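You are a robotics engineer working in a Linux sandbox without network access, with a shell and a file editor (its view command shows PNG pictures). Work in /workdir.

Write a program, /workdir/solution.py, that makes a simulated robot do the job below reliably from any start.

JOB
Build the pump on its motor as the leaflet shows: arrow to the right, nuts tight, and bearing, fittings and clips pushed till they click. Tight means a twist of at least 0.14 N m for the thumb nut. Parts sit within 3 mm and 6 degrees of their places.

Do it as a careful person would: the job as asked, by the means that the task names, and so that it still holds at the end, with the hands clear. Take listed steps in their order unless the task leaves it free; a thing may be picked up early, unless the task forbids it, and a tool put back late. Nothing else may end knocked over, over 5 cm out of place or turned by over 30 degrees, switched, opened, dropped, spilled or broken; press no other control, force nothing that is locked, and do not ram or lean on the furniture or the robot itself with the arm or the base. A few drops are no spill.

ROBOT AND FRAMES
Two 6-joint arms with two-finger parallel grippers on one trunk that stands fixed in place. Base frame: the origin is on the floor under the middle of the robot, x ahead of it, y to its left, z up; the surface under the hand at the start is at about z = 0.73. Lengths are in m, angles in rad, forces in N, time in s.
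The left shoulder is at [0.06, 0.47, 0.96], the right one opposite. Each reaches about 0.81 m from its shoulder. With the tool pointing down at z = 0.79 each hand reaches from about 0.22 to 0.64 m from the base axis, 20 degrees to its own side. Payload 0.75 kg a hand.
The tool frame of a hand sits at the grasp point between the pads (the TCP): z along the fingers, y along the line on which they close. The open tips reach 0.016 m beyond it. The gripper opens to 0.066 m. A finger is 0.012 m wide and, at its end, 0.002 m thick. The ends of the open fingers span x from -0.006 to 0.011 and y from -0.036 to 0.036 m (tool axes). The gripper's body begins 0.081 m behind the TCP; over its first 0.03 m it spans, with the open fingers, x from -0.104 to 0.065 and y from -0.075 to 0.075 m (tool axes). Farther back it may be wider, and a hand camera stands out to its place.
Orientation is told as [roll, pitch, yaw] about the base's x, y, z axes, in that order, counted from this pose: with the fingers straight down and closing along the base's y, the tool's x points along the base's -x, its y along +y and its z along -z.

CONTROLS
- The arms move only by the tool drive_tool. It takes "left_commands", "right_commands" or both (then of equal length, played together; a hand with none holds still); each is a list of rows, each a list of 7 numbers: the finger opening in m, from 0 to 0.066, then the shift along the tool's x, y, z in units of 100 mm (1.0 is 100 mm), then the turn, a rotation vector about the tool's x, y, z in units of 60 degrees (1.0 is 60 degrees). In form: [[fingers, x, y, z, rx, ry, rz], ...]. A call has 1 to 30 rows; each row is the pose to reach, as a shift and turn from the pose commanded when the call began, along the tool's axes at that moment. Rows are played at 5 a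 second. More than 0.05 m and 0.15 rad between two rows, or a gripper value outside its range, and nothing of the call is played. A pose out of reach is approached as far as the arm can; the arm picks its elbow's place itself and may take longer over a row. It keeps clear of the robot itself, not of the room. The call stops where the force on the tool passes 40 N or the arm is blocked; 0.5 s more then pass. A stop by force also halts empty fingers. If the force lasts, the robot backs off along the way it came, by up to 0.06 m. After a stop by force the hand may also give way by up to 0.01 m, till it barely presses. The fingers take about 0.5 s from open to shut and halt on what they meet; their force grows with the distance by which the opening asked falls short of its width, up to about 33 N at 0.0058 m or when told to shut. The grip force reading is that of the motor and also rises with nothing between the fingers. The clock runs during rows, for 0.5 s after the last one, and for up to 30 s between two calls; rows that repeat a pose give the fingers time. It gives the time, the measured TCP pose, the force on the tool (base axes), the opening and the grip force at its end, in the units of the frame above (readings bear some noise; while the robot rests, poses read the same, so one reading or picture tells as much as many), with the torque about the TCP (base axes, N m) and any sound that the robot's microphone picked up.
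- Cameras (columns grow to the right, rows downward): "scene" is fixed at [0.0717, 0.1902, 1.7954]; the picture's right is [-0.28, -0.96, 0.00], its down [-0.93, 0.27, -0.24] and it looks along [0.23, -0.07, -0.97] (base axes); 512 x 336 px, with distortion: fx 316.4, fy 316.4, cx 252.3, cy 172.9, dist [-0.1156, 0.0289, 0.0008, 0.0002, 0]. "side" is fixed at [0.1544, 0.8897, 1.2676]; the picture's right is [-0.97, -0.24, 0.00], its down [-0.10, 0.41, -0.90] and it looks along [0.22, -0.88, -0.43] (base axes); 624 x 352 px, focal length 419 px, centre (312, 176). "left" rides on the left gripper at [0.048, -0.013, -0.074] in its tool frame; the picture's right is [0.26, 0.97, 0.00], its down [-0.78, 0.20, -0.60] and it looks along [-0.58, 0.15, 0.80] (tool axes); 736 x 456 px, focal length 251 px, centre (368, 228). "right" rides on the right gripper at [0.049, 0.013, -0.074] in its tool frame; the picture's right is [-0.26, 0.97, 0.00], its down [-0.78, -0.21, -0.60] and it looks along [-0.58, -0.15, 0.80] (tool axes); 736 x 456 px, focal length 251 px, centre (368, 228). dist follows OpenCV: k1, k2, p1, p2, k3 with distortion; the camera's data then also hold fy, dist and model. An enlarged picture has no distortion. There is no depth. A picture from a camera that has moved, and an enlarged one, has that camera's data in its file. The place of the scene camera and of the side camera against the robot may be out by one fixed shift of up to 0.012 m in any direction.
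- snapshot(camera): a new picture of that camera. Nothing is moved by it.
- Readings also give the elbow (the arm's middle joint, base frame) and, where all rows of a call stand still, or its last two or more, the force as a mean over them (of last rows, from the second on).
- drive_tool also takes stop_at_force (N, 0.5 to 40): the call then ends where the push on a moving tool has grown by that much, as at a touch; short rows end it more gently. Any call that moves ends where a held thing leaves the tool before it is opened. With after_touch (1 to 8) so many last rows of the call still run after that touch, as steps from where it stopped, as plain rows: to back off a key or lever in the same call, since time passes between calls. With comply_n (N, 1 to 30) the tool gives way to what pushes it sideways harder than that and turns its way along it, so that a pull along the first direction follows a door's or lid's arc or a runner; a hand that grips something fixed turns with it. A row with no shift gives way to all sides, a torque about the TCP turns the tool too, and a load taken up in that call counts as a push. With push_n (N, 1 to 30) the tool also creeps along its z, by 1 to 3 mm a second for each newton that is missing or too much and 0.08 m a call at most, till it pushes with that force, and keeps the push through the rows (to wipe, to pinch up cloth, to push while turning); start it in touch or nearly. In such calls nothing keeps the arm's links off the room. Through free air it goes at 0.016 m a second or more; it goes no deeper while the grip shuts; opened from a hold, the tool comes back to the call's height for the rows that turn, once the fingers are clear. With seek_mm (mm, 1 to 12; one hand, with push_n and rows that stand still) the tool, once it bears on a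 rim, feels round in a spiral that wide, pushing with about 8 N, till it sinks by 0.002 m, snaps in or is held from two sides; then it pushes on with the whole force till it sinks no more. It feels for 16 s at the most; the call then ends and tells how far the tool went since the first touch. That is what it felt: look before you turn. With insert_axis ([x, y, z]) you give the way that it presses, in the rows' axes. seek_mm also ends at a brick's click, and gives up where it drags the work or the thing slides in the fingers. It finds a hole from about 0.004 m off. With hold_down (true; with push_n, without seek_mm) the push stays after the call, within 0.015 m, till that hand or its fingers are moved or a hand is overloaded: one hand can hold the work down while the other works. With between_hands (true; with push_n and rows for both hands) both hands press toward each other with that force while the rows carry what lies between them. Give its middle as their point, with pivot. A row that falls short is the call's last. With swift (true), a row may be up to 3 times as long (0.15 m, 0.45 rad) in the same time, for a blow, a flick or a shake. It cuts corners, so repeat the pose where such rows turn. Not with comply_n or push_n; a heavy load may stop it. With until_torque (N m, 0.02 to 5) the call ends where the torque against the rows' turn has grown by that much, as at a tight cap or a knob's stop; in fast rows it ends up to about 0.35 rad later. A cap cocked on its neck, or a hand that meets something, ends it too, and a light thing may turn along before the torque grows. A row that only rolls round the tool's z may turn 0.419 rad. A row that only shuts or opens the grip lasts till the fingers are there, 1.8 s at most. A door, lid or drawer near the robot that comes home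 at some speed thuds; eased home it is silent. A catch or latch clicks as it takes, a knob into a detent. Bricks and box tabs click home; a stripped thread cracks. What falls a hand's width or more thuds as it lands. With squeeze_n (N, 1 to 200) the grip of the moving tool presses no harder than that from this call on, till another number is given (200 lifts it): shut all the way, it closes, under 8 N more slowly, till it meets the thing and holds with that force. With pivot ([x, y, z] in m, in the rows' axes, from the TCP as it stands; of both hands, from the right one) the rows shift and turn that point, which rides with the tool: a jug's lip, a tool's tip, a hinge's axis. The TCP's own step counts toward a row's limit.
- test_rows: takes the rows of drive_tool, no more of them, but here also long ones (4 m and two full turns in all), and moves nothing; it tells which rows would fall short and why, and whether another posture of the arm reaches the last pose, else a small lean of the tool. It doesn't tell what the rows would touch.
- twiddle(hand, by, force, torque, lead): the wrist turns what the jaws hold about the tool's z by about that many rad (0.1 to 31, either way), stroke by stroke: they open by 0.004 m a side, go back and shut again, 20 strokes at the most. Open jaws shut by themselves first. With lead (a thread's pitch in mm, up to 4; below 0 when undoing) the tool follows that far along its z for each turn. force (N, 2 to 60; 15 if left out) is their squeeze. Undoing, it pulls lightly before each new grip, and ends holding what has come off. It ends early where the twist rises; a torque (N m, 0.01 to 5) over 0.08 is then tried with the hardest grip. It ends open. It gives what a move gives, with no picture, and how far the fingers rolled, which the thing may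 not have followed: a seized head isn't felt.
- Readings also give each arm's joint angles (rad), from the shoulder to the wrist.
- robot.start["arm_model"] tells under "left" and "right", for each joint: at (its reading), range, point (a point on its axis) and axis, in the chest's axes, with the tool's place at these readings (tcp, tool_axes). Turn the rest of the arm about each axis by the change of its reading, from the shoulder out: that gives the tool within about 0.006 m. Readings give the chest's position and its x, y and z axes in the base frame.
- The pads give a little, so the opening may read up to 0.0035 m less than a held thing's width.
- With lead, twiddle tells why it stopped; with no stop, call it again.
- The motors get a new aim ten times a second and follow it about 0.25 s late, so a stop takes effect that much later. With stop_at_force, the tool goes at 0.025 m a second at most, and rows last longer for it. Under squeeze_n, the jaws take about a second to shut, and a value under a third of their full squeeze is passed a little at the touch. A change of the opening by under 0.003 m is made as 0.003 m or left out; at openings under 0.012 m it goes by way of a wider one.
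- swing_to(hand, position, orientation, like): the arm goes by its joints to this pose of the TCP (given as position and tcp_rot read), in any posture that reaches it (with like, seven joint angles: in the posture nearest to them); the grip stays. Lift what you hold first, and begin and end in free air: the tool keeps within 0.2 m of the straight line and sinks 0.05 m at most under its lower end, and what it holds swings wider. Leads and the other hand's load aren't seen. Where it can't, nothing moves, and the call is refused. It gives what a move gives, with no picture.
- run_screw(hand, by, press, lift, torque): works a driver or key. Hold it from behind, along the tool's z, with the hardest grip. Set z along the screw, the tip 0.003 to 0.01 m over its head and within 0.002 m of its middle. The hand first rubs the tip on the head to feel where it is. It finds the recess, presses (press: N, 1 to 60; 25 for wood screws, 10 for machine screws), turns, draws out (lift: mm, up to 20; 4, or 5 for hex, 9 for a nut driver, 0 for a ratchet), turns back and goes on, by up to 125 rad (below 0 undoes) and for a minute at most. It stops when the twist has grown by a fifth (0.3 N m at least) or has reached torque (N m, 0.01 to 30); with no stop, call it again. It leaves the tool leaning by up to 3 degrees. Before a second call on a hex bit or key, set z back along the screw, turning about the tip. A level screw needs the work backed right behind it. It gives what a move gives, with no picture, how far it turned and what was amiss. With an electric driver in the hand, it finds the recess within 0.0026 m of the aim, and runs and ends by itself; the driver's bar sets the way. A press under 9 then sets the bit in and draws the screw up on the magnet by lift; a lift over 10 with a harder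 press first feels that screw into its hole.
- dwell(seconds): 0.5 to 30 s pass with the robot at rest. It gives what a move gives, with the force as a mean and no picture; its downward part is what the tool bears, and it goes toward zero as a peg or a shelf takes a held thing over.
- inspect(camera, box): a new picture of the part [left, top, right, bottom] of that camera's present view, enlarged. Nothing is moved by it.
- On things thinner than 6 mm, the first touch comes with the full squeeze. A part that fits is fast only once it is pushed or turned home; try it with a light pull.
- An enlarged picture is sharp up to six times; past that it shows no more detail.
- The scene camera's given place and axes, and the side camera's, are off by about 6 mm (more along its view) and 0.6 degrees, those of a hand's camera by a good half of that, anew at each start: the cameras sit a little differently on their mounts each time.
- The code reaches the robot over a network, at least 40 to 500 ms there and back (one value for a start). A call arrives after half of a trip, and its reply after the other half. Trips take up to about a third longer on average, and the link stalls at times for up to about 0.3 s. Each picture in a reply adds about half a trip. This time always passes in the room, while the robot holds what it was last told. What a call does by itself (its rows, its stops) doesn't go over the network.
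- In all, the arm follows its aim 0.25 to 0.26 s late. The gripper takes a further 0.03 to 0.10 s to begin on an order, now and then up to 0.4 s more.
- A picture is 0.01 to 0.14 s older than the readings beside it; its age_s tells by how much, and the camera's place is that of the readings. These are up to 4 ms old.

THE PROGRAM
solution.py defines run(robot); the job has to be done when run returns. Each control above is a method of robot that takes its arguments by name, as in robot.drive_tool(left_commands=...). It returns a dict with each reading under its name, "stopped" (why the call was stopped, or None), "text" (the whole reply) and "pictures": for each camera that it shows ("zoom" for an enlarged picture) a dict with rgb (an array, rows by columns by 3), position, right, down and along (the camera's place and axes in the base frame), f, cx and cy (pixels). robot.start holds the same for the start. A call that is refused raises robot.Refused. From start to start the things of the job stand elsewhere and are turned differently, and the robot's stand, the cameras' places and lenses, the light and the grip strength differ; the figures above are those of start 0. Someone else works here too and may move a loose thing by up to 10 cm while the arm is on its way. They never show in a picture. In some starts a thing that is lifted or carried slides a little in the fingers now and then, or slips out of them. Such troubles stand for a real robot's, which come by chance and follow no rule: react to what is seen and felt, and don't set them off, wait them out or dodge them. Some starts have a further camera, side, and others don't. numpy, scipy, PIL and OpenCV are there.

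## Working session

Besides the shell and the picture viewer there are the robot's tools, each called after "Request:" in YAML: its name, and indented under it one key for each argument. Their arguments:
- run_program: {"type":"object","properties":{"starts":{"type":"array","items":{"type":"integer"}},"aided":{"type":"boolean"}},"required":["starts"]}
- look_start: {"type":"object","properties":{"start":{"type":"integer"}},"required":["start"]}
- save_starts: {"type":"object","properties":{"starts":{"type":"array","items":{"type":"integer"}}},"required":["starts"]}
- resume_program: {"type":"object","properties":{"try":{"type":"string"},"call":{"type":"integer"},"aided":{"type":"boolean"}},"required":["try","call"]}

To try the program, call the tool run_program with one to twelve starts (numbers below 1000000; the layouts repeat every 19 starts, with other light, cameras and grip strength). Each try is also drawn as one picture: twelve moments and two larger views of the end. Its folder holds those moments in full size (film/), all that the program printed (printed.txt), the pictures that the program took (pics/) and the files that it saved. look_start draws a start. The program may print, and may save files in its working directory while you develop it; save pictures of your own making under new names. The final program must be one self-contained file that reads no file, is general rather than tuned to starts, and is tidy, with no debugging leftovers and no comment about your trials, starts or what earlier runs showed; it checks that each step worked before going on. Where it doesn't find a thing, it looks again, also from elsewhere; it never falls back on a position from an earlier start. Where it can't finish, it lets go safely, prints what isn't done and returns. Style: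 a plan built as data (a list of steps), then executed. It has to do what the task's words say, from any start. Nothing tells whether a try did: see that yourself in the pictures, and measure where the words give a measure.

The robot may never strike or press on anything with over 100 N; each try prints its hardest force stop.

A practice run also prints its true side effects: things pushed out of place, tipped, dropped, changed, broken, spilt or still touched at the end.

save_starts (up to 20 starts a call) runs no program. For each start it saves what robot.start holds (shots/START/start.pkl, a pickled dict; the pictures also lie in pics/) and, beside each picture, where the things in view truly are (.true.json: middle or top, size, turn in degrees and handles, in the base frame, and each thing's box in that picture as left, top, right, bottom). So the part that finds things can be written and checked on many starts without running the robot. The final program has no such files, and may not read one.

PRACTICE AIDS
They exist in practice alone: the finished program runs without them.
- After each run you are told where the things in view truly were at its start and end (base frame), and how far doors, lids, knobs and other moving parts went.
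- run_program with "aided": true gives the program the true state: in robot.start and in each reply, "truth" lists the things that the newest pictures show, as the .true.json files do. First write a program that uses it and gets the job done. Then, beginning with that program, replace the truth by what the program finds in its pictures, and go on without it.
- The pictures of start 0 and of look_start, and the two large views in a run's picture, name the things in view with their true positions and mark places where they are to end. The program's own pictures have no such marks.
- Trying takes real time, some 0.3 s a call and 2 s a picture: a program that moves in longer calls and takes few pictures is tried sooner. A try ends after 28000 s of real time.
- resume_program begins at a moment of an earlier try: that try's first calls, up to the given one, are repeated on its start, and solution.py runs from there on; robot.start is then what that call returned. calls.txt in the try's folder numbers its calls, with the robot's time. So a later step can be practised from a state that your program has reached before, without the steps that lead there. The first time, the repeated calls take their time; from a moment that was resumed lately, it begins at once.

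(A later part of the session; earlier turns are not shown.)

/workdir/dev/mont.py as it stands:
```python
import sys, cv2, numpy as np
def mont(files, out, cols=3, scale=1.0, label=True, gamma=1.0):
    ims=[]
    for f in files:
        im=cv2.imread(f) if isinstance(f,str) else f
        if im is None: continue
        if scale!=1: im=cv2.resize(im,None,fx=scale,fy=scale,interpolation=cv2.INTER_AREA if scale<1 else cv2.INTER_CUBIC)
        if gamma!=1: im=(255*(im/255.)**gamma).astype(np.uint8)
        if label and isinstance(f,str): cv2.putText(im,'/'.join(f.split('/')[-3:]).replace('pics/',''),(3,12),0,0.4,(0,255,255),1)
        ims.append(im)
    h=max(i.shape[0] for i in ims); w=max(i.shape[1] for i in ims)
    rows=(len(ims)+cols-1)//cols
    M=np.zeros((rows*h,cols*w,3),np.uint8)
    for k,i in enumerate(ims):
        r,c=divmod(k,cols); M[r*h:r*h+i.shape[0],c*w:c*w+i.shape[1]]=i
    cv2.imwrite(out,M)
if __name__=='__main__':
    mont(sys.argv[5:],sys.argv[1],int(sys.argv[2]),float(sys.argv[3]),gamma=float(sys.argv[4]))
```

Request:
run_program:
  starts: [83,84,85,86,87,88,89,90,91,92,93,94]
  aided: false

```text
start 83: the program ran to its end; ended at 2365 s after 1285 calls; force stops 0; side effects: none; picture: runs/089_start83/film.png
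truly, at the start (base frame, m): bearing housing middle [0.449, 0.073, 0.741], turned -39.0 degrees; pump diaphragm middle [0.542, -0.221, 0.735], turned 122.0 degrees; valve plate middle [0.568, -0.038, 0.736], turned -142.0 degrees; valve cartridge middle [0.36, 0.033, 0.739], turned 147.0 degrees; valve cartridge middle [0.307, -0.159, 0.739], turned 118.0 degrees; valve cartridge middle [0.24, 0.167, 0.739], turned 9.0 degrees; valve cartridge middle [0.517, 0.224, 0.739], turned -78.0 degrees; pump cover middle [0.285, -0.491, 0.745], turned -159.0 degrees; drive bearing middle [0.276, 0.047, 0.737], turned -91.0 degrees; thumb nut middle [0.246, -0.218, 0.737], turned -112.0 degrees; thumb nut middle [0.279, -0.321, 0.737], turned -130.0 degrees; thumb nut middle [0.303, -0.214, 0.737], turned 7.0 degrees; thumb nut middle [0.451, -0.249, 0.737], turned 8.0 degrees; port fitting middle [0.256, 0.226, 0.742], turned 89.0 degrees; port clip middle [0.381, -0.203, 0.737], turned 133.0 degrees; port fitting middle [0.338, -0.338, 0.742], turned 88.0 degrees
truly, at the end (base frame, m): bearing housing middle [0.411, -0.099, 0.833], turned 0.0 degrees; pump diaphragm middle [0.41, -0.1, 0.842], turned -180.0 degrees; valve plate middle [0.411, -0.1, 0.854], turned -90.0 degrees; valve cartridge middle [0.427, -0.1, 0.862], turned -158.0 degrees; valve cartridge middle [0.411, -0.084, 0.861], turned 13.0 degrees; valve cartridge middle [0.395, -0.1, 0.862], turned 135.0 degrees; pump cover middle [0.41, -0.099, 0.875], turned -90.0 degrees; drive bearing middle [0.41, -0.1, 0.829], turned 42.0 degrees; thumb nut middle [0.388, -0.078, 0.897], turned -44.0 degrees; thumb nut middle [0.432, -0.122, 0.897], turned -65.0 degrees; thumb nut middle [0.388, -0.122, 0.897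], turned 112.0 degrees; thumb nut middle [0.432, -0.078, 0.897], turned 101.0 degrees; port fitting middle [0.41, -0.042, 0.874], turned 180.0 degrees; port clip middle [0.41, -0.059, 0.882], turned -90.0 degrees; port fitting middle [0.41, -0.157, 0.874], turned 0.0 degrees; port clip middle [0.41, -0.139, 0.882], turned -90.0 degrees
Fitted: bearing
Fitted: bearing housing
Fitted: diaphragm
Fitted: valve plate
Fitted: cartridge 1
Fitted: cartridge 2
Fitted: cartridge 3
Fitted: cartridge 4
Fitted: cartridge 1
Fitted: cartridge 2
Fitted: cartridge 3
Fitted: cover
Fitted: thumb nut 1
Fitted: thumb nut 2
Fitted: thumb nut 3
Fitted: thumb nut 4
Fitted: thumb nut 1
Fitted: thumb nut 2
Fitted: thumb nut 3
Fitted: thumb nut 4
Fitted: fitting 1
Fitted: fitting 2
Fitted: clip 1
Fitted: clip 2

start 84: the program ran to its end; ended at 2555 s after 1291 calls; force stops 0; side effects: none; picture: runs/089_start84/film.png
truly, at the start (base frame, m): bearing housing middle [0.502, 0.211, 0.741], turned -85.0 degrees; pump diaphragm middle [0.601, 0.399, 0.735], turned 150.0 degrees; valve plate middle [0.463, 0.605, 0.736], turned -119.0 degrees; valve cartridge middle [0.229, 0.205, 0.739], turned -25.0 degrees; valve cartridge middle [0.324, 0.195, 0.739], turned -153.0 degrees; valve cartridge middle [0.226, 0.069, 0.739], turned -95.0 degrees; valve cartridge middle [0.383, 0.206, 0.739], turned 11.0 degrees; pump cover middle [0.518, -0.034, 0.745], turned 111.0 degrees; drive bearing middle [0.292, 0.145, 0.737], turned -131.0 degrees; thumb nut middle [0.245, -0.001, 0.737], turned -39.0 degrees; thumb nut middle [0.32, 0.02, 0.737], turned 64.0 degrees; thumb nut middle [0.505, 0.035, 0.737], turned 164.0 degrees; thumb nut middle [0.438, -0.012, 0.737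], turned 136.0 degrees; port fitting middle [0.434, 0.5, 0.742], turned 73.0 degrees; port clip middle [0.345, -0.115, 0.737], turned 164.0 degrees; port fitting middle [0.404, -0.213, 0.742], turned 53.0 degrees
truly, at the end (base frame, m): bearing housing middle [0.411, 0.099, 0.833], turned 180.0 degrees; pump diaphragm middle [0.41, 0.1, 0.842], turned -90.0 degrees; valve plate middle [0.409, 0.1, 0.854], turned 90.0 degrees; valve cartridge middle [0.409, 0.084, 0.861], turned -50.0 degrees; valve cartridge middle [0.425, 0.1, 0.861], turned -49.0 degrees; pump cover middle [0.41, 0.101, 0.875], turned -89.0 degrees; drive bearing middle [0.41, 0.1, 0.829], turned -166.0 degrees; thumb nut middle [0.388, 0.078, 0.897], turned -140.0 degrees; thumb nut middle [0.432, 0.122, 0.897], turned -149.0 degrees; thumb nut middle [0.388, 0.122, 0.897], turned 162.0 degrees; thumb nut middle [0.432, 0.078, 0.897], turned 117.0 degrees; port fitting middle [0.41, 0.043, 0.874], turned 1.0 degrees; port clip middle [0.41, 0.06, 0.882], turned 90.0 degrees; port fitting middle [0.409, 0.158, 0.874], turned -179.0 degrees; port clip middle [0.409, 0.141, 0.882], turned 90.0 degrees; pump parts board middle [0.34, 0.37, 0.737], turned -90.0 degrees
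Fitted: bearing
Fitted: bearing housing
Fitted: diaphragm
Fitted: valve plate
Fitted: cartridge 1
Fitted: cartridge 2
Fitted: cartridge 3
Fitted: cartridge 4
Fitted: cartridge 1
Fitted: cartridge 2
Fitted: cartridge 3
Fitted: cover
Fitted: thumb nut 1
Fitted: thumb nut 2
Fitted: thumb nut 3
Fitted: thumb nut 4
Fitted: thumb nut 1
Fitted: thumb nut 2
Fitted: thumb nut 3
Fitted: thumb nut 4
Fitted: fitting 1
Fitted: fitting 2
Fitted: clip 1
Fitted: clip 2

start 85: the program ran to its end; ended at 2823 s after 1333 calls; force stops 0; side effects: none; picture: runs/089_start85/film.png
truly, at the start (base frame, m): bearing housing middle [0.221, 0.098, 0.741], turned -17.0 degrees; pump diaphragm middle [0.228, 0.446, 0.735], turned 13.0 degrees; valve plate middle [0.432, 0.555, 0.736], turned 174.0 degrees; valve cartridge middle [0.266, 0.203, 0.739], turned -81.0 degrees; valve cartridge middle [0.605, 0.031, 0.739], turned 162.0 degrees; valve cartridge middle [0.515, 0.425, 0.739], turned -116.0 degrees; valve cartridge middle [0.607, 0.197, 0.739], turned -50.0 degrees; pump cover middle [0.496, 0.277, 0.745], turned -149.0 degrees; drive bearing middle [0.413, 0.249, 0.737], turned -43.0 degrees; thumb nut middle [0.455, 0.008, 0.737], turned 9.0 degrees; thumb nut middle [0.301, -0.059, 0.737], turned 158.0 degrees; thumb nut middle [0.358, 0.004, 0.737], turned -80.0 degrees; thumb nut middle [0.372, -0.13, 0.737], turned -168.0 degrees; port fitting middle [0.449, 0.408, 0.742], turned 55.0 degrees; port clip middle [0.538, -0.061, 0.737], turned -86.0 degrees; port fitting middle [0.328, -0.199, 0.742], turned 102.0 degrees
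truly, at the end (base frame, m): bearing housing middle [0.411, 0.1, 0.833], turned 90.0 degrees; pump diaphragm middle [0.41, 0.101, 0.842], turned 90.0 degrees; valve plate middle [0.411, 0.099, 0.854], turned 90.0 degrees; valve cartridge middle [0.411, 0.083, 0.861], turned 51.0 degrees; valve cartridge middle [0.395, 0.099, 0.862], turned 135.0 degrees; valve cartridge middle [0.41, 0.116, 0.862], turned -165.0 degrees; valve cartridge middle [0.427, 0.099, 0.861], turned -129.0 degrees; pump cover middle [0.41, 0.1, 0.875], turned -91.0 degrees; drive bearing middle [0.41, 0.1, 0.829], turned -31.0 degrees; thumb nut middle [0.432, 0.078, 0.897], turned 27.0 degrees; thumb nut middle [0.432, 0.122, 0.897], turned -37.0 degrees; thumb nut middle [0.388, 0.078, 0.897], turned 29.0 degrees; thumb nut middle [0.388, 0.122, 0.897], turned -1.0 degrees; port fitting middle [0.409, 0.043, 0.874], turned -1.0 degrees; port clip middle [0.409, 0.06, 0.882], turned 90.0 degrees; port fitting middle [0.41, 0.157, 0.874], turned 179.0 degrees
Fitted: bearing
Fitted: bearing housing
Fitted: diaphragm
Fitted: valve plate
Fitted: cartridge 1
Fitted: cartridge 2
Fitted: cartridge 3
Fitted: cartridge 4
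Fitted: cartridge 1
Fitted: cartridge 2
Fitted: cartridge 3
Fitted: cover
Fitted: thumb nut 1
Fitted: thumb nut 2
Fitted: thumb nut 3
Fitted: thumb nut 4
Fitted: thumb nut 1
Fitted: thumb nut 2
Fitted: thumb nut 3
Fitted: thumb nut 4
Fitted: fitting 1
Fitted: fitting 2
Fitted: clip 1
Fitted: clip 2

start 86: the program ran to its end; ended at 2403 s after 1231 calls; force stops 0; side effects: none; picture: runs/089_start86/film.png
truly, at the start (base frame, m): bearing housing middle [0.274, -0.134, 0.741], turned 130.0 degrees; pump diaphragm middle [0.229, 0.002, 0.735], turned 109.0 degrees; valve plate middle [0.252, 0.141, 0.736], turned -171.0 degrees; valve cartridge middle [0.332, -0.036, 0.739], turned 115.0 degrees; valve cartridge middle [0.372, 0.173, 0.748], turned -128.0 degrees; valve cartridge middle [0.325, 0.248, 0.739], turned -153.0 degrees; valve cartridge middle [0.437, 0.018, 0.739], turned -16.0 degrees; pump cover middle [0.249, -0.469, 0.745], turned 113.0 degrees; drive bearing middle [0.35, 0.051, 0.737], turned -155.0 degrees; thumb nut middle [0.326, -0.25, 0.737], turned 81.0 degrees; thumb nut middle [0.357, -0.198, 0.737], turned -82.0 degrees; thumb nut middle [0.525, -0.197, 0.737], turned 83.0 degrees; thumb nut middle [0.281, -0.27, 0.737], turned 79.0 degrees; port fitting middle [0.488, 0.339, 0.742], turned 125.0 degrees; port clip middle [0.344, -0.341, 0.737], turned -20.0 degrees; port fitting middle [0.337, -0.412, 0.742], turned 80.0 degrees
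truly, at the end (base frame, m): bearing housing middle [0.411, -0.1, 0.833], turned 90.0 degrees; pump diaphragm middle [0.409, -0.1, 0.842], turned 0.0 degrees; valve plate middle [0.41, -0.101, 0.854], turned -90.0 degrees; valve cartridge middle [0.425, -0.101, 0.861], turned -164.0 degrees; valve cartridge middle [0.409, -0.116, 0.861], turned 171.0 degrees; valve cartridge middle [0.394, -0.101, 0.861], turned 50.0 degrees; valve cartridge middle [0.41, -0.085, 0.861], turned -26.0 degrees; pump cover middle [0.41, -0.1, 0.875], turned -90.0 degrees; drive bearing middle [0.41, -0.1, 0.829], turned -43.0 degrees; thumb nut middle [0.388, -0.078, 0.897], turned 172.0 degrees; thumb nut middle [0.388, -0.122, 0.897], turned 23.0 degrees; thumb nut middle [0.432, -0.078, 0.897], turned -125.0 degrees; thumb nut middle [0.432, -0.122, 0.897], turned 135.0 degrees; port fitting middle [0.41, -0.042, 0.874], turned -180.0 degrees; port clip middle [0.41, -0.14, 0.882], turned -90.0 degrees; port fitting middle [0.41, -0.157, 0.874], turned 0.0 degrees
Fitted: bearing
Fitted: bearing housing
Fitted: diaphragm
Fitted: valve plate
Fitted: cartridge 1
Fitted: cartridge 2
Fitted: cartridge 3
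Fitted: cartridge 4
Fitted: cartridge 1
Fitted: cartridge 2
Fitted: cartridge 3
Fitted: cover
Fitted: thumb nut 1
Fitted: thumb nut 2
Fitted: thumb nut 3
Fitted: thumb nut 4
Fitted: thumb nut 1
Fitted: thumb nut 2
Fitted: thumb nut 3
Fitted: thumb nut 4
Fitted: fitting 1
Fitted: fitting 2
Fitted: clip 1
Fitted: clip 2

start 87: the program ran to its end; ended at 2918 s after 1353 calls; force stops 0; side effects: none; picture: runs/089_start87/film.png
truly, at the start (base frame, m): bearing housing middle [0.502, -0.242, 0.741], turned -98.0 degrees; pump diaphragm middle [0.245, 0.285, 0.735], turned -115.0 degrees; valve plate middle [0.531, 0.155, 0.736], turned -127.0 degrees; valve cartridge middle [0.414, 0.291, 0.739], turned -50.0 degrees; valve cartridge middle [0.244, 0.218, 0.739], turned -176.0 degrees; valve cartridge middle [0.506, 0.047, 0.739], turned -27.0 degrees; pump cover middle [0.54, -0.055, 0.745], turned -114.0 degrees; drive bearing middle [0.323, 0.014, 0.737], turned 126.0 degrees; thumb nut middle [0.321, -0.215, 0.737], turned -83.0 degrees; thumb nut middle [0.351, -0.258, 0.737], turned -177.0 degrees; thumb nut middle [0.322, -0.099, 0.737], turned 110.0 degrees; thumb nut middle [0.502, -0.322, 0.737], turned 14.0 degrees; port fitting middle [0.472, 0.34, 0.742], turned 53.0 degrees; port clip middle [0.409, -0.324, 0.737], turned 87.0 degrees; port fitting middle [0.264, -0.386, 0.742], turned 78.0 degrees; port clip middle [0.43, -0.475, 0.737], turned 76.0 degrees
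truly, at the end (base frame, m): bearing housing middle [0.41, -0.099, 0.833], turned 0.0 degrees; pump diaphragm middle [0.41, -0.1, 0.842], turned -90.0 degrees; valve plate middle [0.41, -0.099, 0.854], turned 180.0 degrees; valve cartridge middle [0.409, -0.116, 0.861], turned 169.0 degrees; pump cover middle [0.411, -0.1, 0.875], turned -90.0 degrees; thumb nut middle [0.388, -0.122, 0.897], turned 14.0 degrees; thumb nut middle [0.388, -0.078, 0.897], turned -68.0 degrees; thumb nut middle [0.432, -0.122, 0.897], turned 7.0 degrees; thumb nut middle [0.432, -0.078, 0.897], turned 135.0 degrees; port fitting middle [0.411, -0.042, 0.874], turned -180.0 degrees; port clip middle [0.411, -0.06, 0.882], turned 90.0 degrees; port fitting middle [0.411, -0.157, 0.874], turned 0.0 degrees; port clip middle [0.411, -0.14, 0.882], turned 90.0 degrees; pump parts board middle [0.34, 0.17, 0.737], turned -90.0 degrees
Fitted: bearing
Fitted: bearing housing
Fitted: diaphragm
Fitted: valve plate
Fitted: cartridge 1
Fitted: cartridge 2
Fitted: cartridge 3
Fitted: cartridge 4
Fitted: cartridge 1
Fitted: cartridge 2
Fitted: cartridge 3
Fitted: cover
Fitted: thumb nut 1
Fitted: thumb nut 2
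Fitted: thumb nut 3
Fitted: thumb nut 4
Fitted: thumb nut 1
Fitted: thumb nut 2
Fitted: thumb nut 3
Fitted: thumb nut 4
Fitted: fitting 1
Fitted: fitting 2
Fitted: clip 1
Fitted: clip 2

start 88: the program ran to its end; ended at 2453 s after 1303 calls; force stops 0; side effects: none; picture: runs/089_start88/film.png
truly, at the start (base frame, m): bearing housing middle [0.333, 0.129, 0.741], turned 177.0 degrees; pump diaphragm middle [0.654, 0.439, 0.735], turned 61.0 degrees; valve plate middle [0.33, 0.612, 0.736], turned 161.0 degrees; valve cartridge middle [0.374, 0.346, 0.736], turned -31.0 degrees; valve cartridge middle [0.475, 0.292, 0.739], turned 48.0 degrees; valve cartridge middle [0.359, 0.194, 0.739], turned 121.0 degrees; pump cover middle [0.514, 0.022, 0.745], turned 42.0 degrees; drive bearing middle [0.306, 0.251, 0.737], turned 70.0 degrees; thumb nut middle [0.297, -0.047, 0.737], turned 63.0 degrees; thumb nut middle [0.273, 0.072, 0.737], turned 15.0 degrees; thumb nut middle [0.373, 0.027, 0.737], turned 51.0 degrees; thumb nut middle [0.459, -0.093, 0.737], turned 175.0 degrees; port fitting middle [0.435, 0.587, 0.742], turned 127.0 degrees; port clip middle [0.4, -0.06, 0.737], turned -172.0 degrees; port fitting middle [0.324, -0.11, 0.742], turned 92.0 degrees; port clip middle [0.553, -0.194, 0.747], turned -60.0 degrees
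truly, at the end (base frame, m): bearing housing middle [0.461, 0.149, 0.833], turned -180.0 degrees; pump diaphragm middle [0.46, 0.149, 0.842], turned 0.0 degrees; valve plate middle [0.461, 0.149, 0.854], turned 180.0 degrees; valve cartridge middle [0.46, 0.134, 0.861], turned -175.0 degrees; pump cover middle [0.46, 0.15, 0.875], turned -91.0 degrees; drive bearing middle [0.46, 0.15, 0.829], turned -88.0 degrees; thumb nut middle [0.438, 0.128, 0.897], turned -129.0 degrees; thumb nut middle [0.438, 0.172, 0.897], turned -101.0 degrees; thumb nut middle [0.482, 0.172, 0.897], turned -125.0 degrees; thumb nut middle [0.482, 0.128, 0.897], turned -75.0 degrees; port fitting middle [0.46, 0.093, 0.874], turned -1.0 degrees; port clip middle [0.461, 0.19, 0.882], turned -90.0 degrees; port fitting middle [0.461, 0.207, 0.874], turned -1.0 degrees; port clip middle [0.46, 0.11, 0.882], turned 90.0 degrees; pump parts board middle [0.411, 0.409, 0.737], turned -116.0 degrees
Fitted: bearing
Fitted: bearing housing
Fitted: diaphragm
Fitted: valve plate
Fitted: cartridge 1
Fitted: cartridge 2
Fitted: cartridge 3
Fitted: cartridge 4
Fitted: cartridge 1
Fitted: cartridge 2
Fitted: cartridge 3
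Fitted: cover
Fitted: thumb nut 1
Fitted: thumb nut 2
Fitted: thumb nut 3
Fitted: thumb nut 4
Fitted: thumb nut 1
Fitted: thumb nut 2
Fitted: thumb nut 3
Fitted: thumb nut 4
Fitted: fitting 1
Fitted: fitting 2
Fitted: clip 1
Fitted: clip 2

start 89: the program ran to its end; ended at 2775 s after 1384 calls; force stops 0; side effects: none; picture: runs/089_start89/film.png
truly, at the start (base frame, m): bearing housing middle [0.632, 0.327, 0.741], turned -45.0 degrees; pump diaphragm middle [0.279, 0.244, 0.735], turned -49.0 degrees; valve plate middle [0.273, 0.027, 0.736], turned -64.0 degrees; valve cartridge middle [0.275, 0.129, 0.739], turned 122.0 degrees; valve cartridge middle [0.512, 0.075, 0.739], turned -25.0 degrees; valve cartridge middle [0.29, 0.336, 0.739], turned 147.0 degrees; valve cartridge middle [0.516, -0.14, 0.739], turned 62.0 degrees; pump cover middle [0.503, -0.305, 0.745], turned 110.0 degrees; drive bearing middle [0.329, -0.082, 0.737], turned -29.0 degrees; thumb nut middle [0.241, -0.104, 0.737], turned 72.0 degrees; thumb nut middle [0.243, -0.166, 0.737], turned -151.0 degrees; thumb nut middle [0.361, -0.139, 0.737], turned -168.0 degrees; thumb nut middle [0.387, -0.224, 0.737], turned -130.0 degrees; port fitting middle [0.469, 0.383, 0.742], turned 104.0 degrees; port clip middle [0.514, -0.189, 0.737], turned 169.0 degrees; port fitting middle [0.31, -0.329, 0.742], turned 125.0 degrees
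truly, at the end (base frame, m): bearing housing middle [0.461, -0.051, 0.833], turned 180.0 degrees; pump diaphragm middle [0.461, -0.05, 0.842], turned 0.0 degrees; valve plate middle [0.461, -0.05, 0.854], turned -90.0 degrees; valve cartridge middle [0.477, -0.05, 0.861], turned 133.0 degrees; valve cartridge middle [0.445, -0.05, 0.861], turned -158.0 degrees; valve cartridge middle [0.46, -0.034, 0.861], turned -74.0 degrees; pump cover middle [0.459, -0.051, 0.875], turned -90.0 degrees; drive bearing middle [0.46, -0.05, 0.829], turned -59.0 degrees; thumb nut middle [0.438, -0.028, 0.897], turned 47.0 degrees; thumb nut middle [0.482, -0.072, 0.897], turned -158.0 degrees; thumb nut middle [0.482, -0.028, 0.897], turned 154.0 degrees; thumb nut middle [0.438, -0.072, 0.897], turned -63.0 degrees; port fitting middle [0.459, 0.007, 0.874], turned -180.0 degrees; port clip middle [0.459, -0.011, 0.882], turned 90.0 degrees; port fitting middle [0.459, -0.108, 0.874], turned 0.0 degrees; port clip middle [0.459, -0.091, 0.882], turned -89.0 degrees
Fitted: bearing
Fitted: bearing housing
Fitted: diaphragm
Fitted: valve plate
Fitted: cartridge 1
Fitted: cartridge 2
Fitted: cartridge 3
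Fitted: cartridge 4
Fitted: cartridge 1
Fitted: cartridge 2
Fitted: cartridge 3
Fitted: cover
Fitted: thumb nut 1
Fitted: thumb nut 2
Fitted: thumb nut 3
Fitted: thumb nut 4
Fitted: thumb nut 1
Fitted: thumb nut 2
Fitted: thumb nut 3
Fitted: thumb nut 4
Fitted: fitting 1
Fitted: fitting 2
Fitted: clip 1
Fitted: clip 2

start 90: the program ran to its end; ended at 2223 s after 1206 calls; force stops 0; side effects: none; picture: runs/089_start90/film.png
truly, at the start (base frame, m): bearing housing middle [0.304, 0.292, 0.741], turned 95.0 degrees; pump diaphragm middle [0.48, 0.481, 0.735], turned 15.0 degrees; valve plate middle [0.243, 0.58, 0.736], turned 82.0 degrees; valve cartridge middle [0.369, 0.295, 0.739], turned -27.0 degrees; valve cartridge middle [0.225, 0.369, 0.739], turned 4.0 degrees; valve cartridge middle [0.32, 0.218, 0.739], turned 101.0 degrees; valve cartridge middle [0.327, 0.141, 0.739], turned -161.0 degrees; pump cover middle [0.557, 0.021, 0.745], turned -175.0 degrees; drive bearing middle [0.232, 0.484, 0.737], turned -19.0 degrees; thumb nut middle [0.273, 0.124, 0.737], turned -36.0 degrees; thumb nut middle [0.245, -0.003, 0.737], turned 169.0 degrees; thumb nut middle [0.391, 0.104, 0.737], turned 130.0 degrees; thumb nut middle [0.442, 0.09, 0.737], turned 34.0 degrees; port fitting middle [0.353, 0.62, 0.742], turned 88.0 degrees; port clip middle [0.445, 0.027, 0.737], turned 93.0 degrees; port fitting middle [0.395, -0.123, 0.742], turned 92.0 degrees
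truly, at the end (base frame, m): bearing housing middle [0.41, 0.201, 0.833], turned 0.0 degrees; pump diaphragm middle [0.41, 0.2, 0.842], turned 0.0 degrees; valve plate middle [0.409, 0.199, 0.854], turned -90.0 degrees; valve cartridge middle [0.425, 0.2, 0.861], turned -5.0 degrees; valve cartridge middle [0.393, 0.2, 0.862], turned 77.0 degrees; valve cartridge middle [0.409, 0.184, 0.862], turned 67.0 degrees; pump cover middle [0.409, 0.199, 0.875], turned -90.0 degrees; drive bearing middle [0.41, 0.2, 0.829], turned -153.0 degrees; thumb nut middle [0.432, 0.178, 0.897], turned -155.0 degrees; thumb nut middle [0.388, 0.178, 0.897], turned 70.0 degrees; thumb nut middle [0.432, 0.222, 0.897], turned -119.0 degrees; thumb nut middle [0.388, 0.222, 0.897], turned 96.0 degrees; port fitting middle [0.409, 0.142, 0.874], turned 0.0 degrees; port clip middle [0.409, 0.24, 0.882], turned 90.0 degrees; port fitting middle [0.41, 0.257, 0.874], turned -1.0 degrees; port clip middle [0.409, 0.159, 0.882], turned -90.0 degrees
Fitted: bearing
Fitted: bearing housing
Fitted: diaphragm
Fitted: valve plate
Fitted: cartridge 1
Fitted: cartridge 2
Fitted: cartridge 3
Fitted: cartridge 4
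Fitted: cartridge 1
Fitted: cartridge 2
Fitted: cartridge 3
Fitted: cover
Fitted: thumb nut 1
Fitted: thumb nut 2
Fitted: thumb nut 3
Fitted: thumb nut 4
Fitted: thumb nut 1
Fitted: thumb nut 2
Fitted: thumb nut 3
Fitted: thumb nut 4
Fitted: fitting 1
Fitted: fitting 2
Fitted: clip 1
Fitted: clip 2

start 91: the program ran to its end; ended at 2460 s after 1237 calls; force stops 0; side effects: none; picture: runs/089_start91/film.png
truly, at the start (base frame, m): bearing housing middle [0.333, -0.119, 0.741], turned 80.0 degrees; pump diaphragm middle [0.655, -0.39, 0.735], turned -88.0 degrees; valve plate middle [0.667, 0.196, 0.736], turned 155.0 degrees; valve cartridge middle [0.36, -0.024, 0.739], turned -173.0 degrees; valve cartridge middle [0.544, -0.166, 0.749], turned 5.0 degrees; valve cartridge middle [0.441, -0.101, 0.739], turned -62.0 degrees; valve cartridge middle [0.324, 0.157, 0.739], turned -132.0 degrees; pump cover middle [0.391, -0.562, 0.745], turned -124.0 degrees; drive bearing middle [0.302, -0.048, 0.737], turned 118.0 degrees; thumb nut middle [0.36, -0.259, 0.737], turned 48.0 degrees; thumb nut middle [0.326, -0.385, 0.737], turned 95.0 degrees; thumb nut middle [0.613, -0.307, 0.737], turned 62.0 degrees; thumb nut middle [0.551, -0.357, 0.737], turned -125.0 degrees; port fitting middle [0.436, 0.215, 0.742], turned 90.0 degrees; port clip middle [0.501, -0.374, 0.737], turned -22.0 degrees; port fitting middle [0.407, -0.379, 0.742], turned 115.0 degrees
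truly, at the end (base frame, m): bearing housing middle [0.51, -0.199, 0.833], turned 90.0 degrees; pump diaphragm middle [0.51, -0.2, 0.842], turned 0.0 degrees; valve plate middle [0.511, -0.199, 0.854], turned 90.0 degrees; valve cartridge middle [0.495, -0.199, 0.862], turned 30.0 degrees; valve cartridge middle [0.511, -0.215, 0.862], turned 69.0 degrees; valve cartridge middle [0.527, -0.199, 0.861], turned 28.0 degrees; valve cartridge middle [0.511, -0.183, 0.861], turned 146.0 degrees; pump cover middle [0.51, -0.199, 0.875], turned -90.0 degrees; drive bearing middle [0.51, -0.2, 0.829], turned 77.0 degrees; thumb nut middle [0.488, -0.178, 0.897], turned 143.0 degrees; thumb nut middle [0.532, -0.222, 0.897], turned 127.0 degrees; thumb nut middle [0.532, -0.178, 0.897], turned -171.0 degrees; thumb nut middle [0.488, -0.222, 0.897], turned 79.0 degrees; port fitting middle [0.509, -0.142, 0.874], turned 0.0 degrees; port clip middle [0.509, -0.159, 0.882], turned 91.0 degrees; port fitting middle [0.51, -0.257, 0.874], turned 0.0 degrees
Fitted: bearing
Fitted: bearing housing
Fitted: diaphragm
Fitted: valve plate
Fitted: cartridge 1
Fitted: cartridge 2
Fitted: cartridge 3
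Fitted: cartridge 4
Fitted: cartridge 1
Fitted: cartridge 2
Fitted: cartridge 3
Fitted: cover
Fitted: thumb nut 1
Fitted: thumb nut 2
Fitted: thumb nut 3
Fitted: thumb nut 4
Fitted: thumb nut 1
Fitted: thumb nut 2
Fitted: thumb nut 3
Fitted: thumb nut 4
Fitted: fitting 1
Fitted: fitting 2
Fitted: clip 1
Fitted: clip 2

start 92: the program ran to its end; ended at 2281 s after 1210 calls; force stops 0; side effects: none; picture: runs/089_start92/film.png
truly, at the start (base frame, m): bearing housing middle [0.263, -0.192, 0.741], turned 71.0 degrees; pump diaphragm middle [0.554, -0.069, 0.735], turned 20.0 degrees; valve plate middle [0.456, 0.103, 0.736], turned -26.0 degrees; valve cartridge middle [0.239, -0.025, 0.739], turned 85.0 degrees; valve cartridge middle [0.315, 0.063, 0.739], turned -177.0 degrees; valve cartridge middle [0.285, -0.028, 0.739], turned 27.0 degrees; valve cartridge middle [0.419, -0.045, 0.749], turned -116.0 degrees; pump cover middle [0.502, -0.27, 0.745], turned -114.0 degrees; drive bearing middle [0.229, 0.113, 0.737], turned 173.0 degrees; thumb nut middle [0.284, -0.078, 0.737], turned 173.0 degrees; thumb nut middle [0.352, -0.214, 0.737], turned 75.0 degrees; thumb nut middle [0.419, -0.228, 0.737], turned -148.0 degrees; thumb nut middle [0.397, -0.305, 0.737], turned -162.0 degrees; port fitting middle [0.347, 0.321, 0.742], turned 99.0 degrees; port clip middle [0.344, -0.417, 0.737], turned 18.0 degrees; port fitting middle [0.304, -0.285, 0.742], turned 112.0 degrees
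truly, at the end (base frame, m): bearing housing middle [0.41, -0.1, 0.833], turned 0.0 degrees; pump diaphragm middle [0.41, -0.101, 0.842], turned 90.0 degrees; valve plate middle [0.41, -0.099, 0.854], turned 0.0 degrees; valve cartridge middle [0.41, -0.116, 0.862], turned -41.0 degrees; valve cartridge middle [0.426, -0.099, 0.862], turned -139.0 degrees; valve cartridge middle [0.41, -0.083, 0.862], turned -69.0 degrees; valve cartridge middle [0.394, -0.1, 0.861], turned -101.0 degrees; pump cover middle [0.409, -0.099, 0.875], turned -90.0 degrees; drive bearing middle [0.41, -0.1, 0.829], turned -57.0 degrees; thumb nut middle [0.432, -0.078, 0.897], turned -22.0 degrees; thumb nut middle [0.388, -0.078, 0.897], turned -157.0 degrees; thumb nut middle [0.388, -0.122, 0.897], turned 36.0 degrees; thumb nut middle [0.432, -0.122, 0.897], turned -44.0 degrees; port fitting middle [0.409, -0.042, 0.874], turned 180.0 degrees; port clip middle [0.409, -0.139, 0.882], turned -90.0 degrees; port fitting middle [0.409, -0.156, 0.874], turned 0.0 degrees
Fitted: bearing
Fitted: bearing housing
Fitted: diaphragm
Fitted: valve plate
Fitted: cartridge 1
Fitted: cartridge 2
Fitted: cartridge 3
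Fitted: cartridge 4
Fitted: cartridge 1
Fitted: cartridge 2
Fitted: cartridge 3
Fitted: cover
Fitted: thumb nut 1
Fitted: thumb nut 2
Fitted: thumb nut 3
Fitted: thumb nut 4
Fitted: thumb nut 1
Fitted: thumb nut 2
Fitted: thumb nut 3
Fitted: thumb nut 4
Fitted: fitting 1
Fitted: fitting 2
Fitted: clip 1
Fitted: clip 2

start 93: the program ran to its end; ended at 3018 s after 1509 calls; force stops 0; side effects: none; picture: runs/089_start93/film.png
truly, at the start (base frame, m): bearing housing middle [0.581, -0.155, 0.741], turned 170.0 degrees; pump diaphragm middle [0.299, 0.334, 0.735], turned 120.0 degrees; valve plate middle [0.553, 0.077, 0.736], turned 82.0 degrees; valve cartridge middle [0.47, 0.24, 0.739], turned 64.0 degrees; valve cartridge middle [0.394, 0.077, 0.739], turned -9.0 degrees; valve cartridge middle [0.492, 0.086, 0.739], turned 97.0 degrees; valve cartridge middle [0.318, -0.079, 0.739], turned 119.0 degrees; pump cover middle [0.271, -0.382, 0.745], turned 177.0 degrees; drive bearing middle [0.445, 0.08, 0.737], turned -175.0 degrees; thumb nut middle [0.437, -0.212, 0.737], turned 60.0 degrees; thumb nut middle [0.384, -0.225, 0.737], turned 74.0 degrees; thumb nut middle [0.376, -0.133, 0.737], turned 59.0 degrees; thumb nut middle [0.358, -0.069, 0.737], turned -6.0 degrees; port fitting middle [0.519, 0.207, 0.742], turned 69.0 degrees; port clip middle [0.537, -0.242, 0.737], turned -93.0 degrees; port fitting middle [0.297, -0.277, 0.742], turned 128.0 degrees
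truly, at the end (base frame, m): bearing housing middle [0.46, -0.05, 0.833], turned -90.0 degrees; pump diaphragm middle [0.46, -0.05, 0.842], turned 180.0 degrees; valve plate middle [0.461, -0.05, 0.854], turned 0.0 degrees; valve cartridge middle [0.46, -0.066, 0.861], turned -19.0 degrees; valve cartridge middle [0.477, -0.05, 0.861], turned 52.0 degrees; valve cartridge middle [0.445, -0.05, 0.861], turned 125.0 degrees; valve cartridge middle [0.46, -0.033, 0.862], turned 168.0 degrees; pump cover middle [0.461, -0.049, 0.875], turned -90.0 degrees; drive bearing middle [0.46, -0.05, 0.829], turned 119.0 degrees; thumb nut middle [0.438, -0.028, 0.897], turned 105.0 degrees; thumb nut middle [0.438, -0.072, 0.897], turned 127.0 degrees; thumb nut middle [0.482, -0.028, 0.897], turned 141.0 degrees; port fitting middle [0.461, 0.008, 0.874], turned 1.0 degrees; port clip middle [0.461, -0.009, 0.882], turned -90.0 degrees; port fitting middle [0.461, -0.106, 0.874], turned 0.0 degrees; port clip middle [0.461, -0.089, 0.882], turned -90.0 degrees
Fitted: bearing
Fitted: bearing housing
Fitted: diaphragm
Fitted: valve plate
Fitted: cartridge 1
Fitted: cartridge 2
Fitted: cartridge 3
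Fitted: cartridge 4
Fitted: cartridge 1
Fitted: cartridge 2
Fitted: cartridge 3
Fitted: cover
Fitted: thumb nut 1
Fitted: thumb nut 2
Fitted: thumb nut 3
Fitted: thumb nut 4
Fitted: thumb nut 1
Fitted: thumb nut 2
Fitted: thumb nut 3
Fitted: thumb nut 4
Fitted: fitting 1
Fitted: fitting 2
Fitted: clip 1
Fitted: clip 2

start 94: the program ran to its end; ended at 2075 s after 1136 calls; force stops 0; side effects: none; picture: runs/089_start94/film.png
truly, at the start (base frame, m): bearing housing middle [0.248, 0.319, 0.741], turned -86.0 degrees; pump diaphragm middle [0.255, 0.008, 0.735], turned 161.0 degrees; valve plate middle [0.541, 0.284, 0.736], turned 135.0 degrees; valve cartridge middle [0.276, 0.155, 0.739], turned -161.0 degrees; valve cartridge middle [0.428, 0.265, 0.739], turned -166.0 degrees; valve cartridge middle [0.459, 0.244, 0.739], turned -35.0 degrees; valve cartridge middle [0.432, -0.189, 0.739], turned 121.0 degrees; pump cover middle [0.572, -0.054, 0.745], turned 31.0 degrees; drive bearing middle [0.333, 0.023, 0.737], turned 112.0 degrees; thumb nut middle [0.401, -0.282, 0.737], turned 154.0 degrees; thumb nut middle [0.445, -0.246, 0.737], turned -180.0 degrees; thumb nut middle [0.563, -0.126, 0.737], turned -24.0 degrees; thumb nut middle [0.338, -0.257, 0.737], turned -103.0 degrees; port fitting middle [0.426, 0.342, 0.742], turned 78.0 degrees; port clip middle [0.488, -0.351, 0.747], turned -93.0 degrees; port fitting middle [0.305, -0.338, 0.742], turned 98.0 degrees
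truly, at the end (base frame, m): bearing housing middle [0.41, -0.101, 0.833], turned 0.0 degrees; pump diaphragm middle [0.409, -0.101, 0.842], turned 90.0 degrees; valve plate middle [0.41, -0.1, 0.854], turned 0.0 degrees; valve cartridge middle [0.41, -0.084, 0.861], turned 101.0 degrees; valve cartridge middle [0.427, -0.1, 0.861], turned -179.0 degrees; pump cover middle [0.41, -0.099, 0.875], turned -91.0 degrees; drive bearing middle [0.41, -0.1, 0.829], turned 32.0 degrees; thumb nut middle [0.388, -0.078, 0.897], turned -98.0 degrees; thumb nut middle [0.388, -0.122, 0.897], turned -32.0 degrees; thumb nut middle [0.432, -0.078, 0.897], turned 123.0 degrees; thumb nut middle [0.432, -0.122, 0.897], turned -25.0 degrees; port fitting middle [0.41, -0.042, 0.874], turned 179.0 degrees; port clip middle [0.409, -0.14, 0.882], turned -90.0 degrees; port fitting middle [0.409, -0.157, 0.874], turned -1.0 degrees; port clip middle [0.41, -0.059, 0.882], turned -90.0 degrees; pump parts board middle [0.34, 0.17, 0.737], turned -90.0 degrees
Fitted: bearing
Fitted: bearing housing
Fitted: diaphragm
Fitted: valve plate
Fitted: cartridge 1
Fitted: cartridge 2
Fitted: cartridge 3
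Fitted: cartridge 4
Fitted: cartridge 1
Fitted: cartridge 2
Fitted: cartridge 3
Fitted: cover
Fitted: thumb nut 1
Fitted: thumb nut 2
Fitted: thumb nut 3
Fitted: thumb nut 4
Fitted: thumb nut 1
Fitted: thumb nut 2
Fitted: thumb nut 3
Fitted: thumb nut 4
Fitted: fitting 1
Fitted: fitting 2
Fitted: clip 1
Fitted: clip 2
```

```bash
cd /workdir && cmp solution.py dev/final_089.py && echo same && ls runs/089_start88 runs/089_start88/film && head -5 runs/089_start88/calls.txt | cut -c1-300 && for d in runs/089_*; do echo "== $d"; cut -c1-400 $d/calls.txt | grep -i -o "thud[a-z]*\|slip[a-z]*\|left the [a-z]*\|leaves[a-z ]*\|blocked\|snap[a-z]*\|click[a-z]*\|crack[a-z]*\|force limit\|refused" | sort | uniq -c | tr '\n' ';'; echo; done; grep -h "parts board" -r runs/*_start12/printed.txt runs/*_start31/printed.txt 2>/dev/null | head -3; ls shots | head -40
```

```text
same
runs/089_start88:
calls.txt
film
film.png
pics
printed.txt
solution.py

runs/089_start88/film:
00_0s.png
01_66s.png
02_143s.png
03_225s.png
04_356s.png
05_546s.png
06_847s.png
07_1049s.png
08_1298s.png
09_1610s.png
10_2089s.png
11_2453s.png
1 3.9 s drive_tool
2 5.3 s drive_tool
3 6.6 s drive_tool
4 6.7 s inspect
5 8.3 s drive_tool
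== runs/089_start83
     39 snapshot;
== runs/089_start84
     37 snapshot;
== runs/089_start85
     47 snapshot;
== runs/089_start86
     36 snapshot;
== runs/089_start87
     42 snapshot;
== runs/089_start88
     37 snapshot;
== runs/089_start89
     35 snapshot;
== runs/089_start90
     38 snapshot;
== runs/089_start91
     39 snapshot;
== runs/089_start92
     36 snapshot;
== runs/089_start93
     42 snapshot;
== runs/089_start94
     34 snapshot;
0
1
10
11
12
13
14
15
16
17
18
2
3
4
5
6
7
8
9
```

View /workdir/runs/089_start88/film.png

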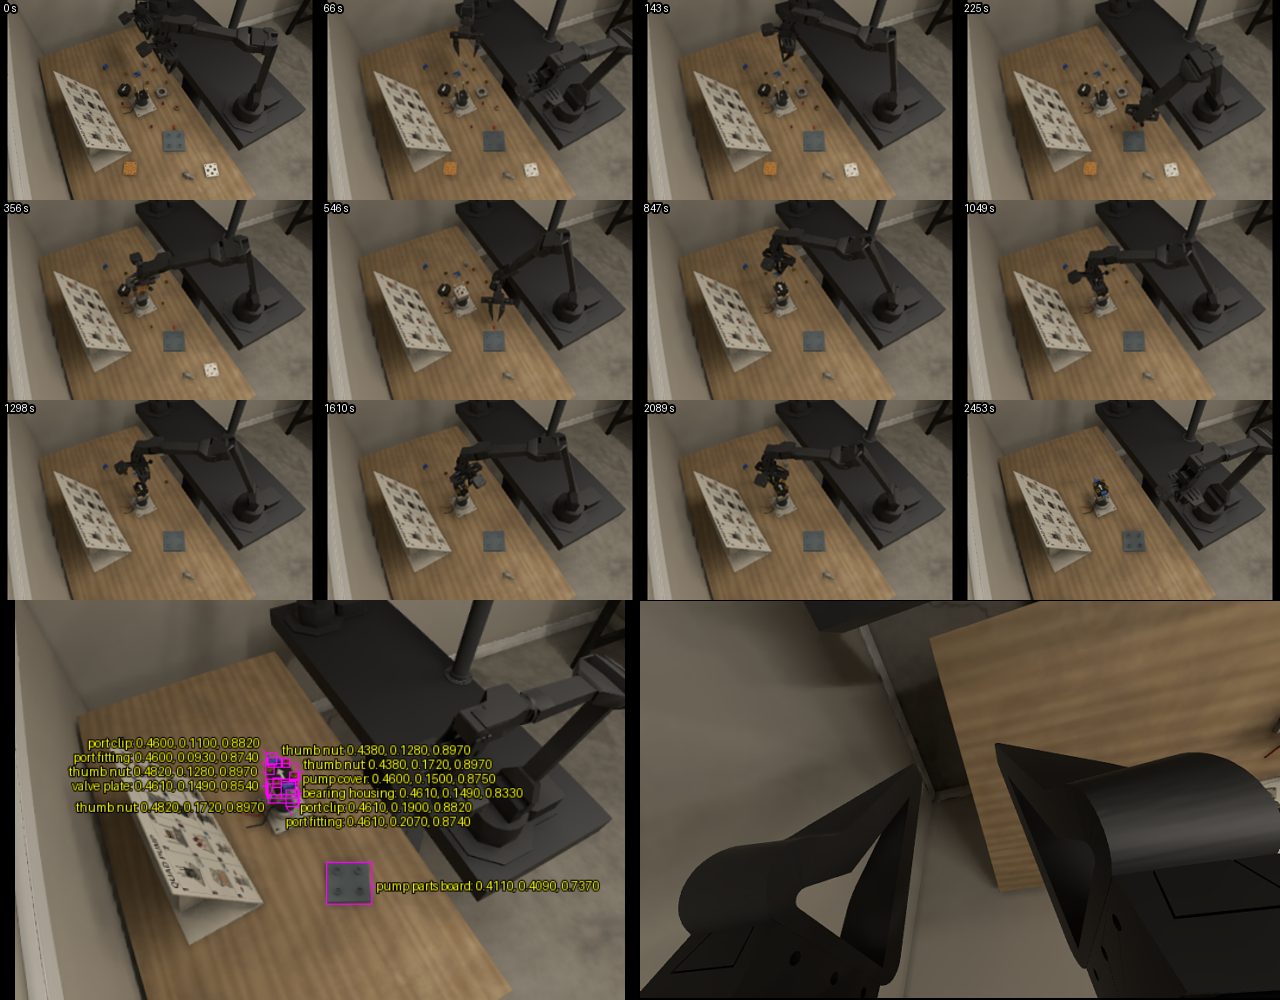

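```bash
cd /workdir && cat runs/089_*/calls.txt | sed 's/^[0-9]* [0-9.]* s //' | sed 's/[-0-9.]\+/N/g' | sort | uniq -c | sort -rn | head -30; for d in runs/089_*; do echo "== $d: $(grep -c . $d/calls.txt) calls; $(sed 's/^\([0-9]*\) \([0-9.]*\) s /\1 \2 /' $d/calls.txt | awk 'NF>3' | wc -l) with remarks"; done; ls runs/089_start88/pics | wc -l; ls runs/089_start88/pics | tail -6; python3 dev/mont.py dev/m.png 4 0.6 0.7 $(for d in runs/089_*; do ls $d/film/11_*; done)
```

```text
   9651 drive_tool
   5361 inspect
    462 snapshot
      4 swing_to
== runs/089_start83: 1285 calls; 0 with remarks
== runs/089_start84: 1291 calls; 0 with remarks
== runs/089_start85: 1333 calls; 0 with remarks
== runs/089_start86: 1231 calls; 0 with remarks
== runs/089_start87: 1353 calls; 0 with remarks
== runs/089_start88: 1303 calls; 0 with remarks
== runs/089_start89: 1384 calls; 0 with remarks
== runs/089_start90: 1206 calls; 0 with remarks
== runs/089_start91: 1237 calls; 0 with remarks
== runs/089_start92: 1210 calls; 0 with remarks
== runs/089_start93: 1509 calls; 0 with remarks
== runs/089_start94: 1136 calls; 0 with remarks
988
980_zoom.json
980_zoom.png
982_zoom.json
982_zoom.png
991_zoom.json
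991_zoom.png
```

View /workdir/dev/m.png

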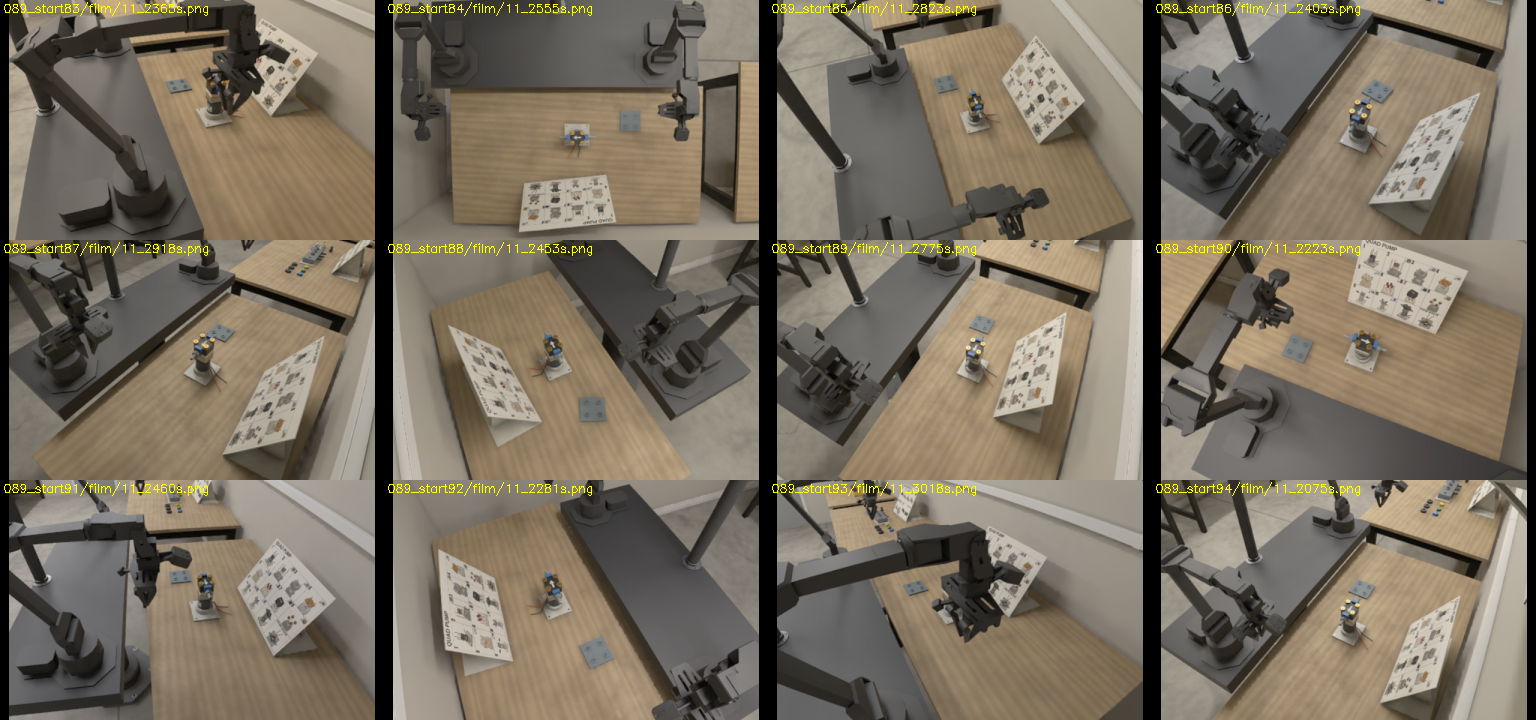

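```bash
cd /workdir && grep -n "def stand_down" -A22 solution.py; grep -n "def persist" -A32 solution.py; grep -n "def park" -A22 solution.py; grep -n "thud\|sound\|\"text\"" solution.py
```

```text
2022:    def stand_down(self):
2023-        """Puts down what a hand still holds and takes both hands out of the way."""
2024-        if self.holder():
2025-            self.set_aside(self.holder())
2026-        for arm in self.arms:
2027-            self.park(arm)
2028-
2029-
2030-# ---------------------------------------------------------------- joining parts
2031-
2032-CHECK_LOOKS = [(0, 0.6, 0.17), (0.7, 0.5, 0.17), (-0.7, 0.5, 0.17)]
2033-PUSHES, STIR = (7, 12, 16, 20, 24, 28, 32), 0.4
2034-ENTERED, WEDGED = 0.003, 14 * DEG
2035-TRIES = [(0, 0), (0, 0), (0, 0), (1.3, 0), (-1.3, 0), (0, 1.2), (0, -1.2), (2.6, 0), (-2.6, 0)]
2036-
2037-
2038-class Step:
2039-    """A part of the pump: how it is joined, its seat on its parent, over what length it slides in and with what
2040-    play (all in mm), and by how many degrees it may be turned in its seat."""
2041-
2042-    def __init__(self, name, kind, joint, parent, seat, entry, play, axes=None, turned=(0,)):
2043-        self.name, self.kind, self.joint, self.parent = name, kind, joint, parent
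2044-        self.seats = [frame(axes, np.multiply(seat, MM)) @ turn(angle * DEG * Z) for angle in turned]
2014:    def persist(self, action, remedy=None, patience=10):
2015-        """Repeats the action, with the remedy after each setback, till it goes through."""
2016-        while trouble := self.trouble_with(action):
2017-            self.trouble_with(remedy or self.regain)
2018-            patience -= getattr(trouble, "weight", 1)
2019-            if patience <= 0:
2020-                raise Setback(str(trouble))
2021-
2022-    def stand_down(self):
2023-        """Puts down what a hand still holds and takes both hands out of the way."""
2024-        if self.holder():
2025-            self.set_aside(self.holder())
2026-        for arm in self.arms:
2027-            self.park(arm)
2028-
2029-
2030-# ---------------------------------------------------------------- joining parts
2031-
2032-CHECK_LOOKS = [(0, 0.6, 0.17), (0.7, 0.5, 0.17), (-0.7, 0.5, 0.17)]
2033-PUSHES, STIR = (7, 12, 16, 20, 24, 28, 32), 0.4
2034-ENTERED, WEDGED = 0.003, 14 * DEG
2035-TRIES = [(0, 0), (0, 0), (0, 0), (1.3, 0), (-1.3, 0), (0, 1.2), (0, -1.2), (2.6, 0), (-2.6, 0)]
2036-
2037-
2038-class Step:
2039-    """A part of the pump: how it is joined, its seat on its parent, over what length it slides in and with what
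2040-    play (all in mm), and by how many degrees it may be turned in its seat."""
2041-
2042-    def __init__(self, name, kind, joint, parent, seat, entry, play, axes=None, turned=(0,)):
2043-        self.name, self.kind, self.joint, self.parent = name, kind, joint, parent
2044-        self.seats = [frame(axes, np.multiply(seat, MM)) @ turn(angle * DEG * Z) for angle in turned]
2045-        self.entry, self.play = entry * MM, play * MM
2046-
1797:    def parked(self, arm):
1798-        return norm(arm.tool()[:3, 3] - PARKED[arm.side]) < 0.04
1799-
1800:    def park(self, arm):
1801-        if not self.parked(arm):
1802-            travel(self.bench, arm, frame(FINGERS_DOWN, PARKED[arm.side]))
1803-
1804-    def go(self, arm, tool):
1805-        self.park(self.arms[arm is self.arms[0]])
1806-        travel(self.bench, arm, within_reach(arm, tool))
1807-
1808-    def look_at(self, arm, point, yaw=0.0, lean=0.45, distance=0.22):
1809-        """Brings the hand's camera to bear on the point, turned by `yaw` from the way the shoulder sees it."""
1810-        axes = leaning(heading(point - arm.linkage.shoulder) + yaw * arm.outward, lean)
1811-        ray = axes @ arm.camera[:3, :3] @ unit([0, -0.42, 1])
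1812-        self.go(arm, frame(axes, point - ray * distance - axes @ arm.camera[:3, 3]))
1813-
1814-    def look_round(self, arm, point):
1815-        """Scans the table round the point from above."""
1816-        self.look_at(arm, np.append(point[:2], TABLE), lean=0.1, distance=0.33)
1817-        arm.grip(WIDEST)
1818-        self.bench.scan(arm)
1819-
1820-    def calibrate(self):
1821-        """Finds the fingers, the motor and the leaflet, and with them the errors of both arms."""
1822-        for arm in self.arms:
1005:            short = "out of reach" in reply["text"] or np.abs(self.joints - self.aim).max() > ASTRAY
```

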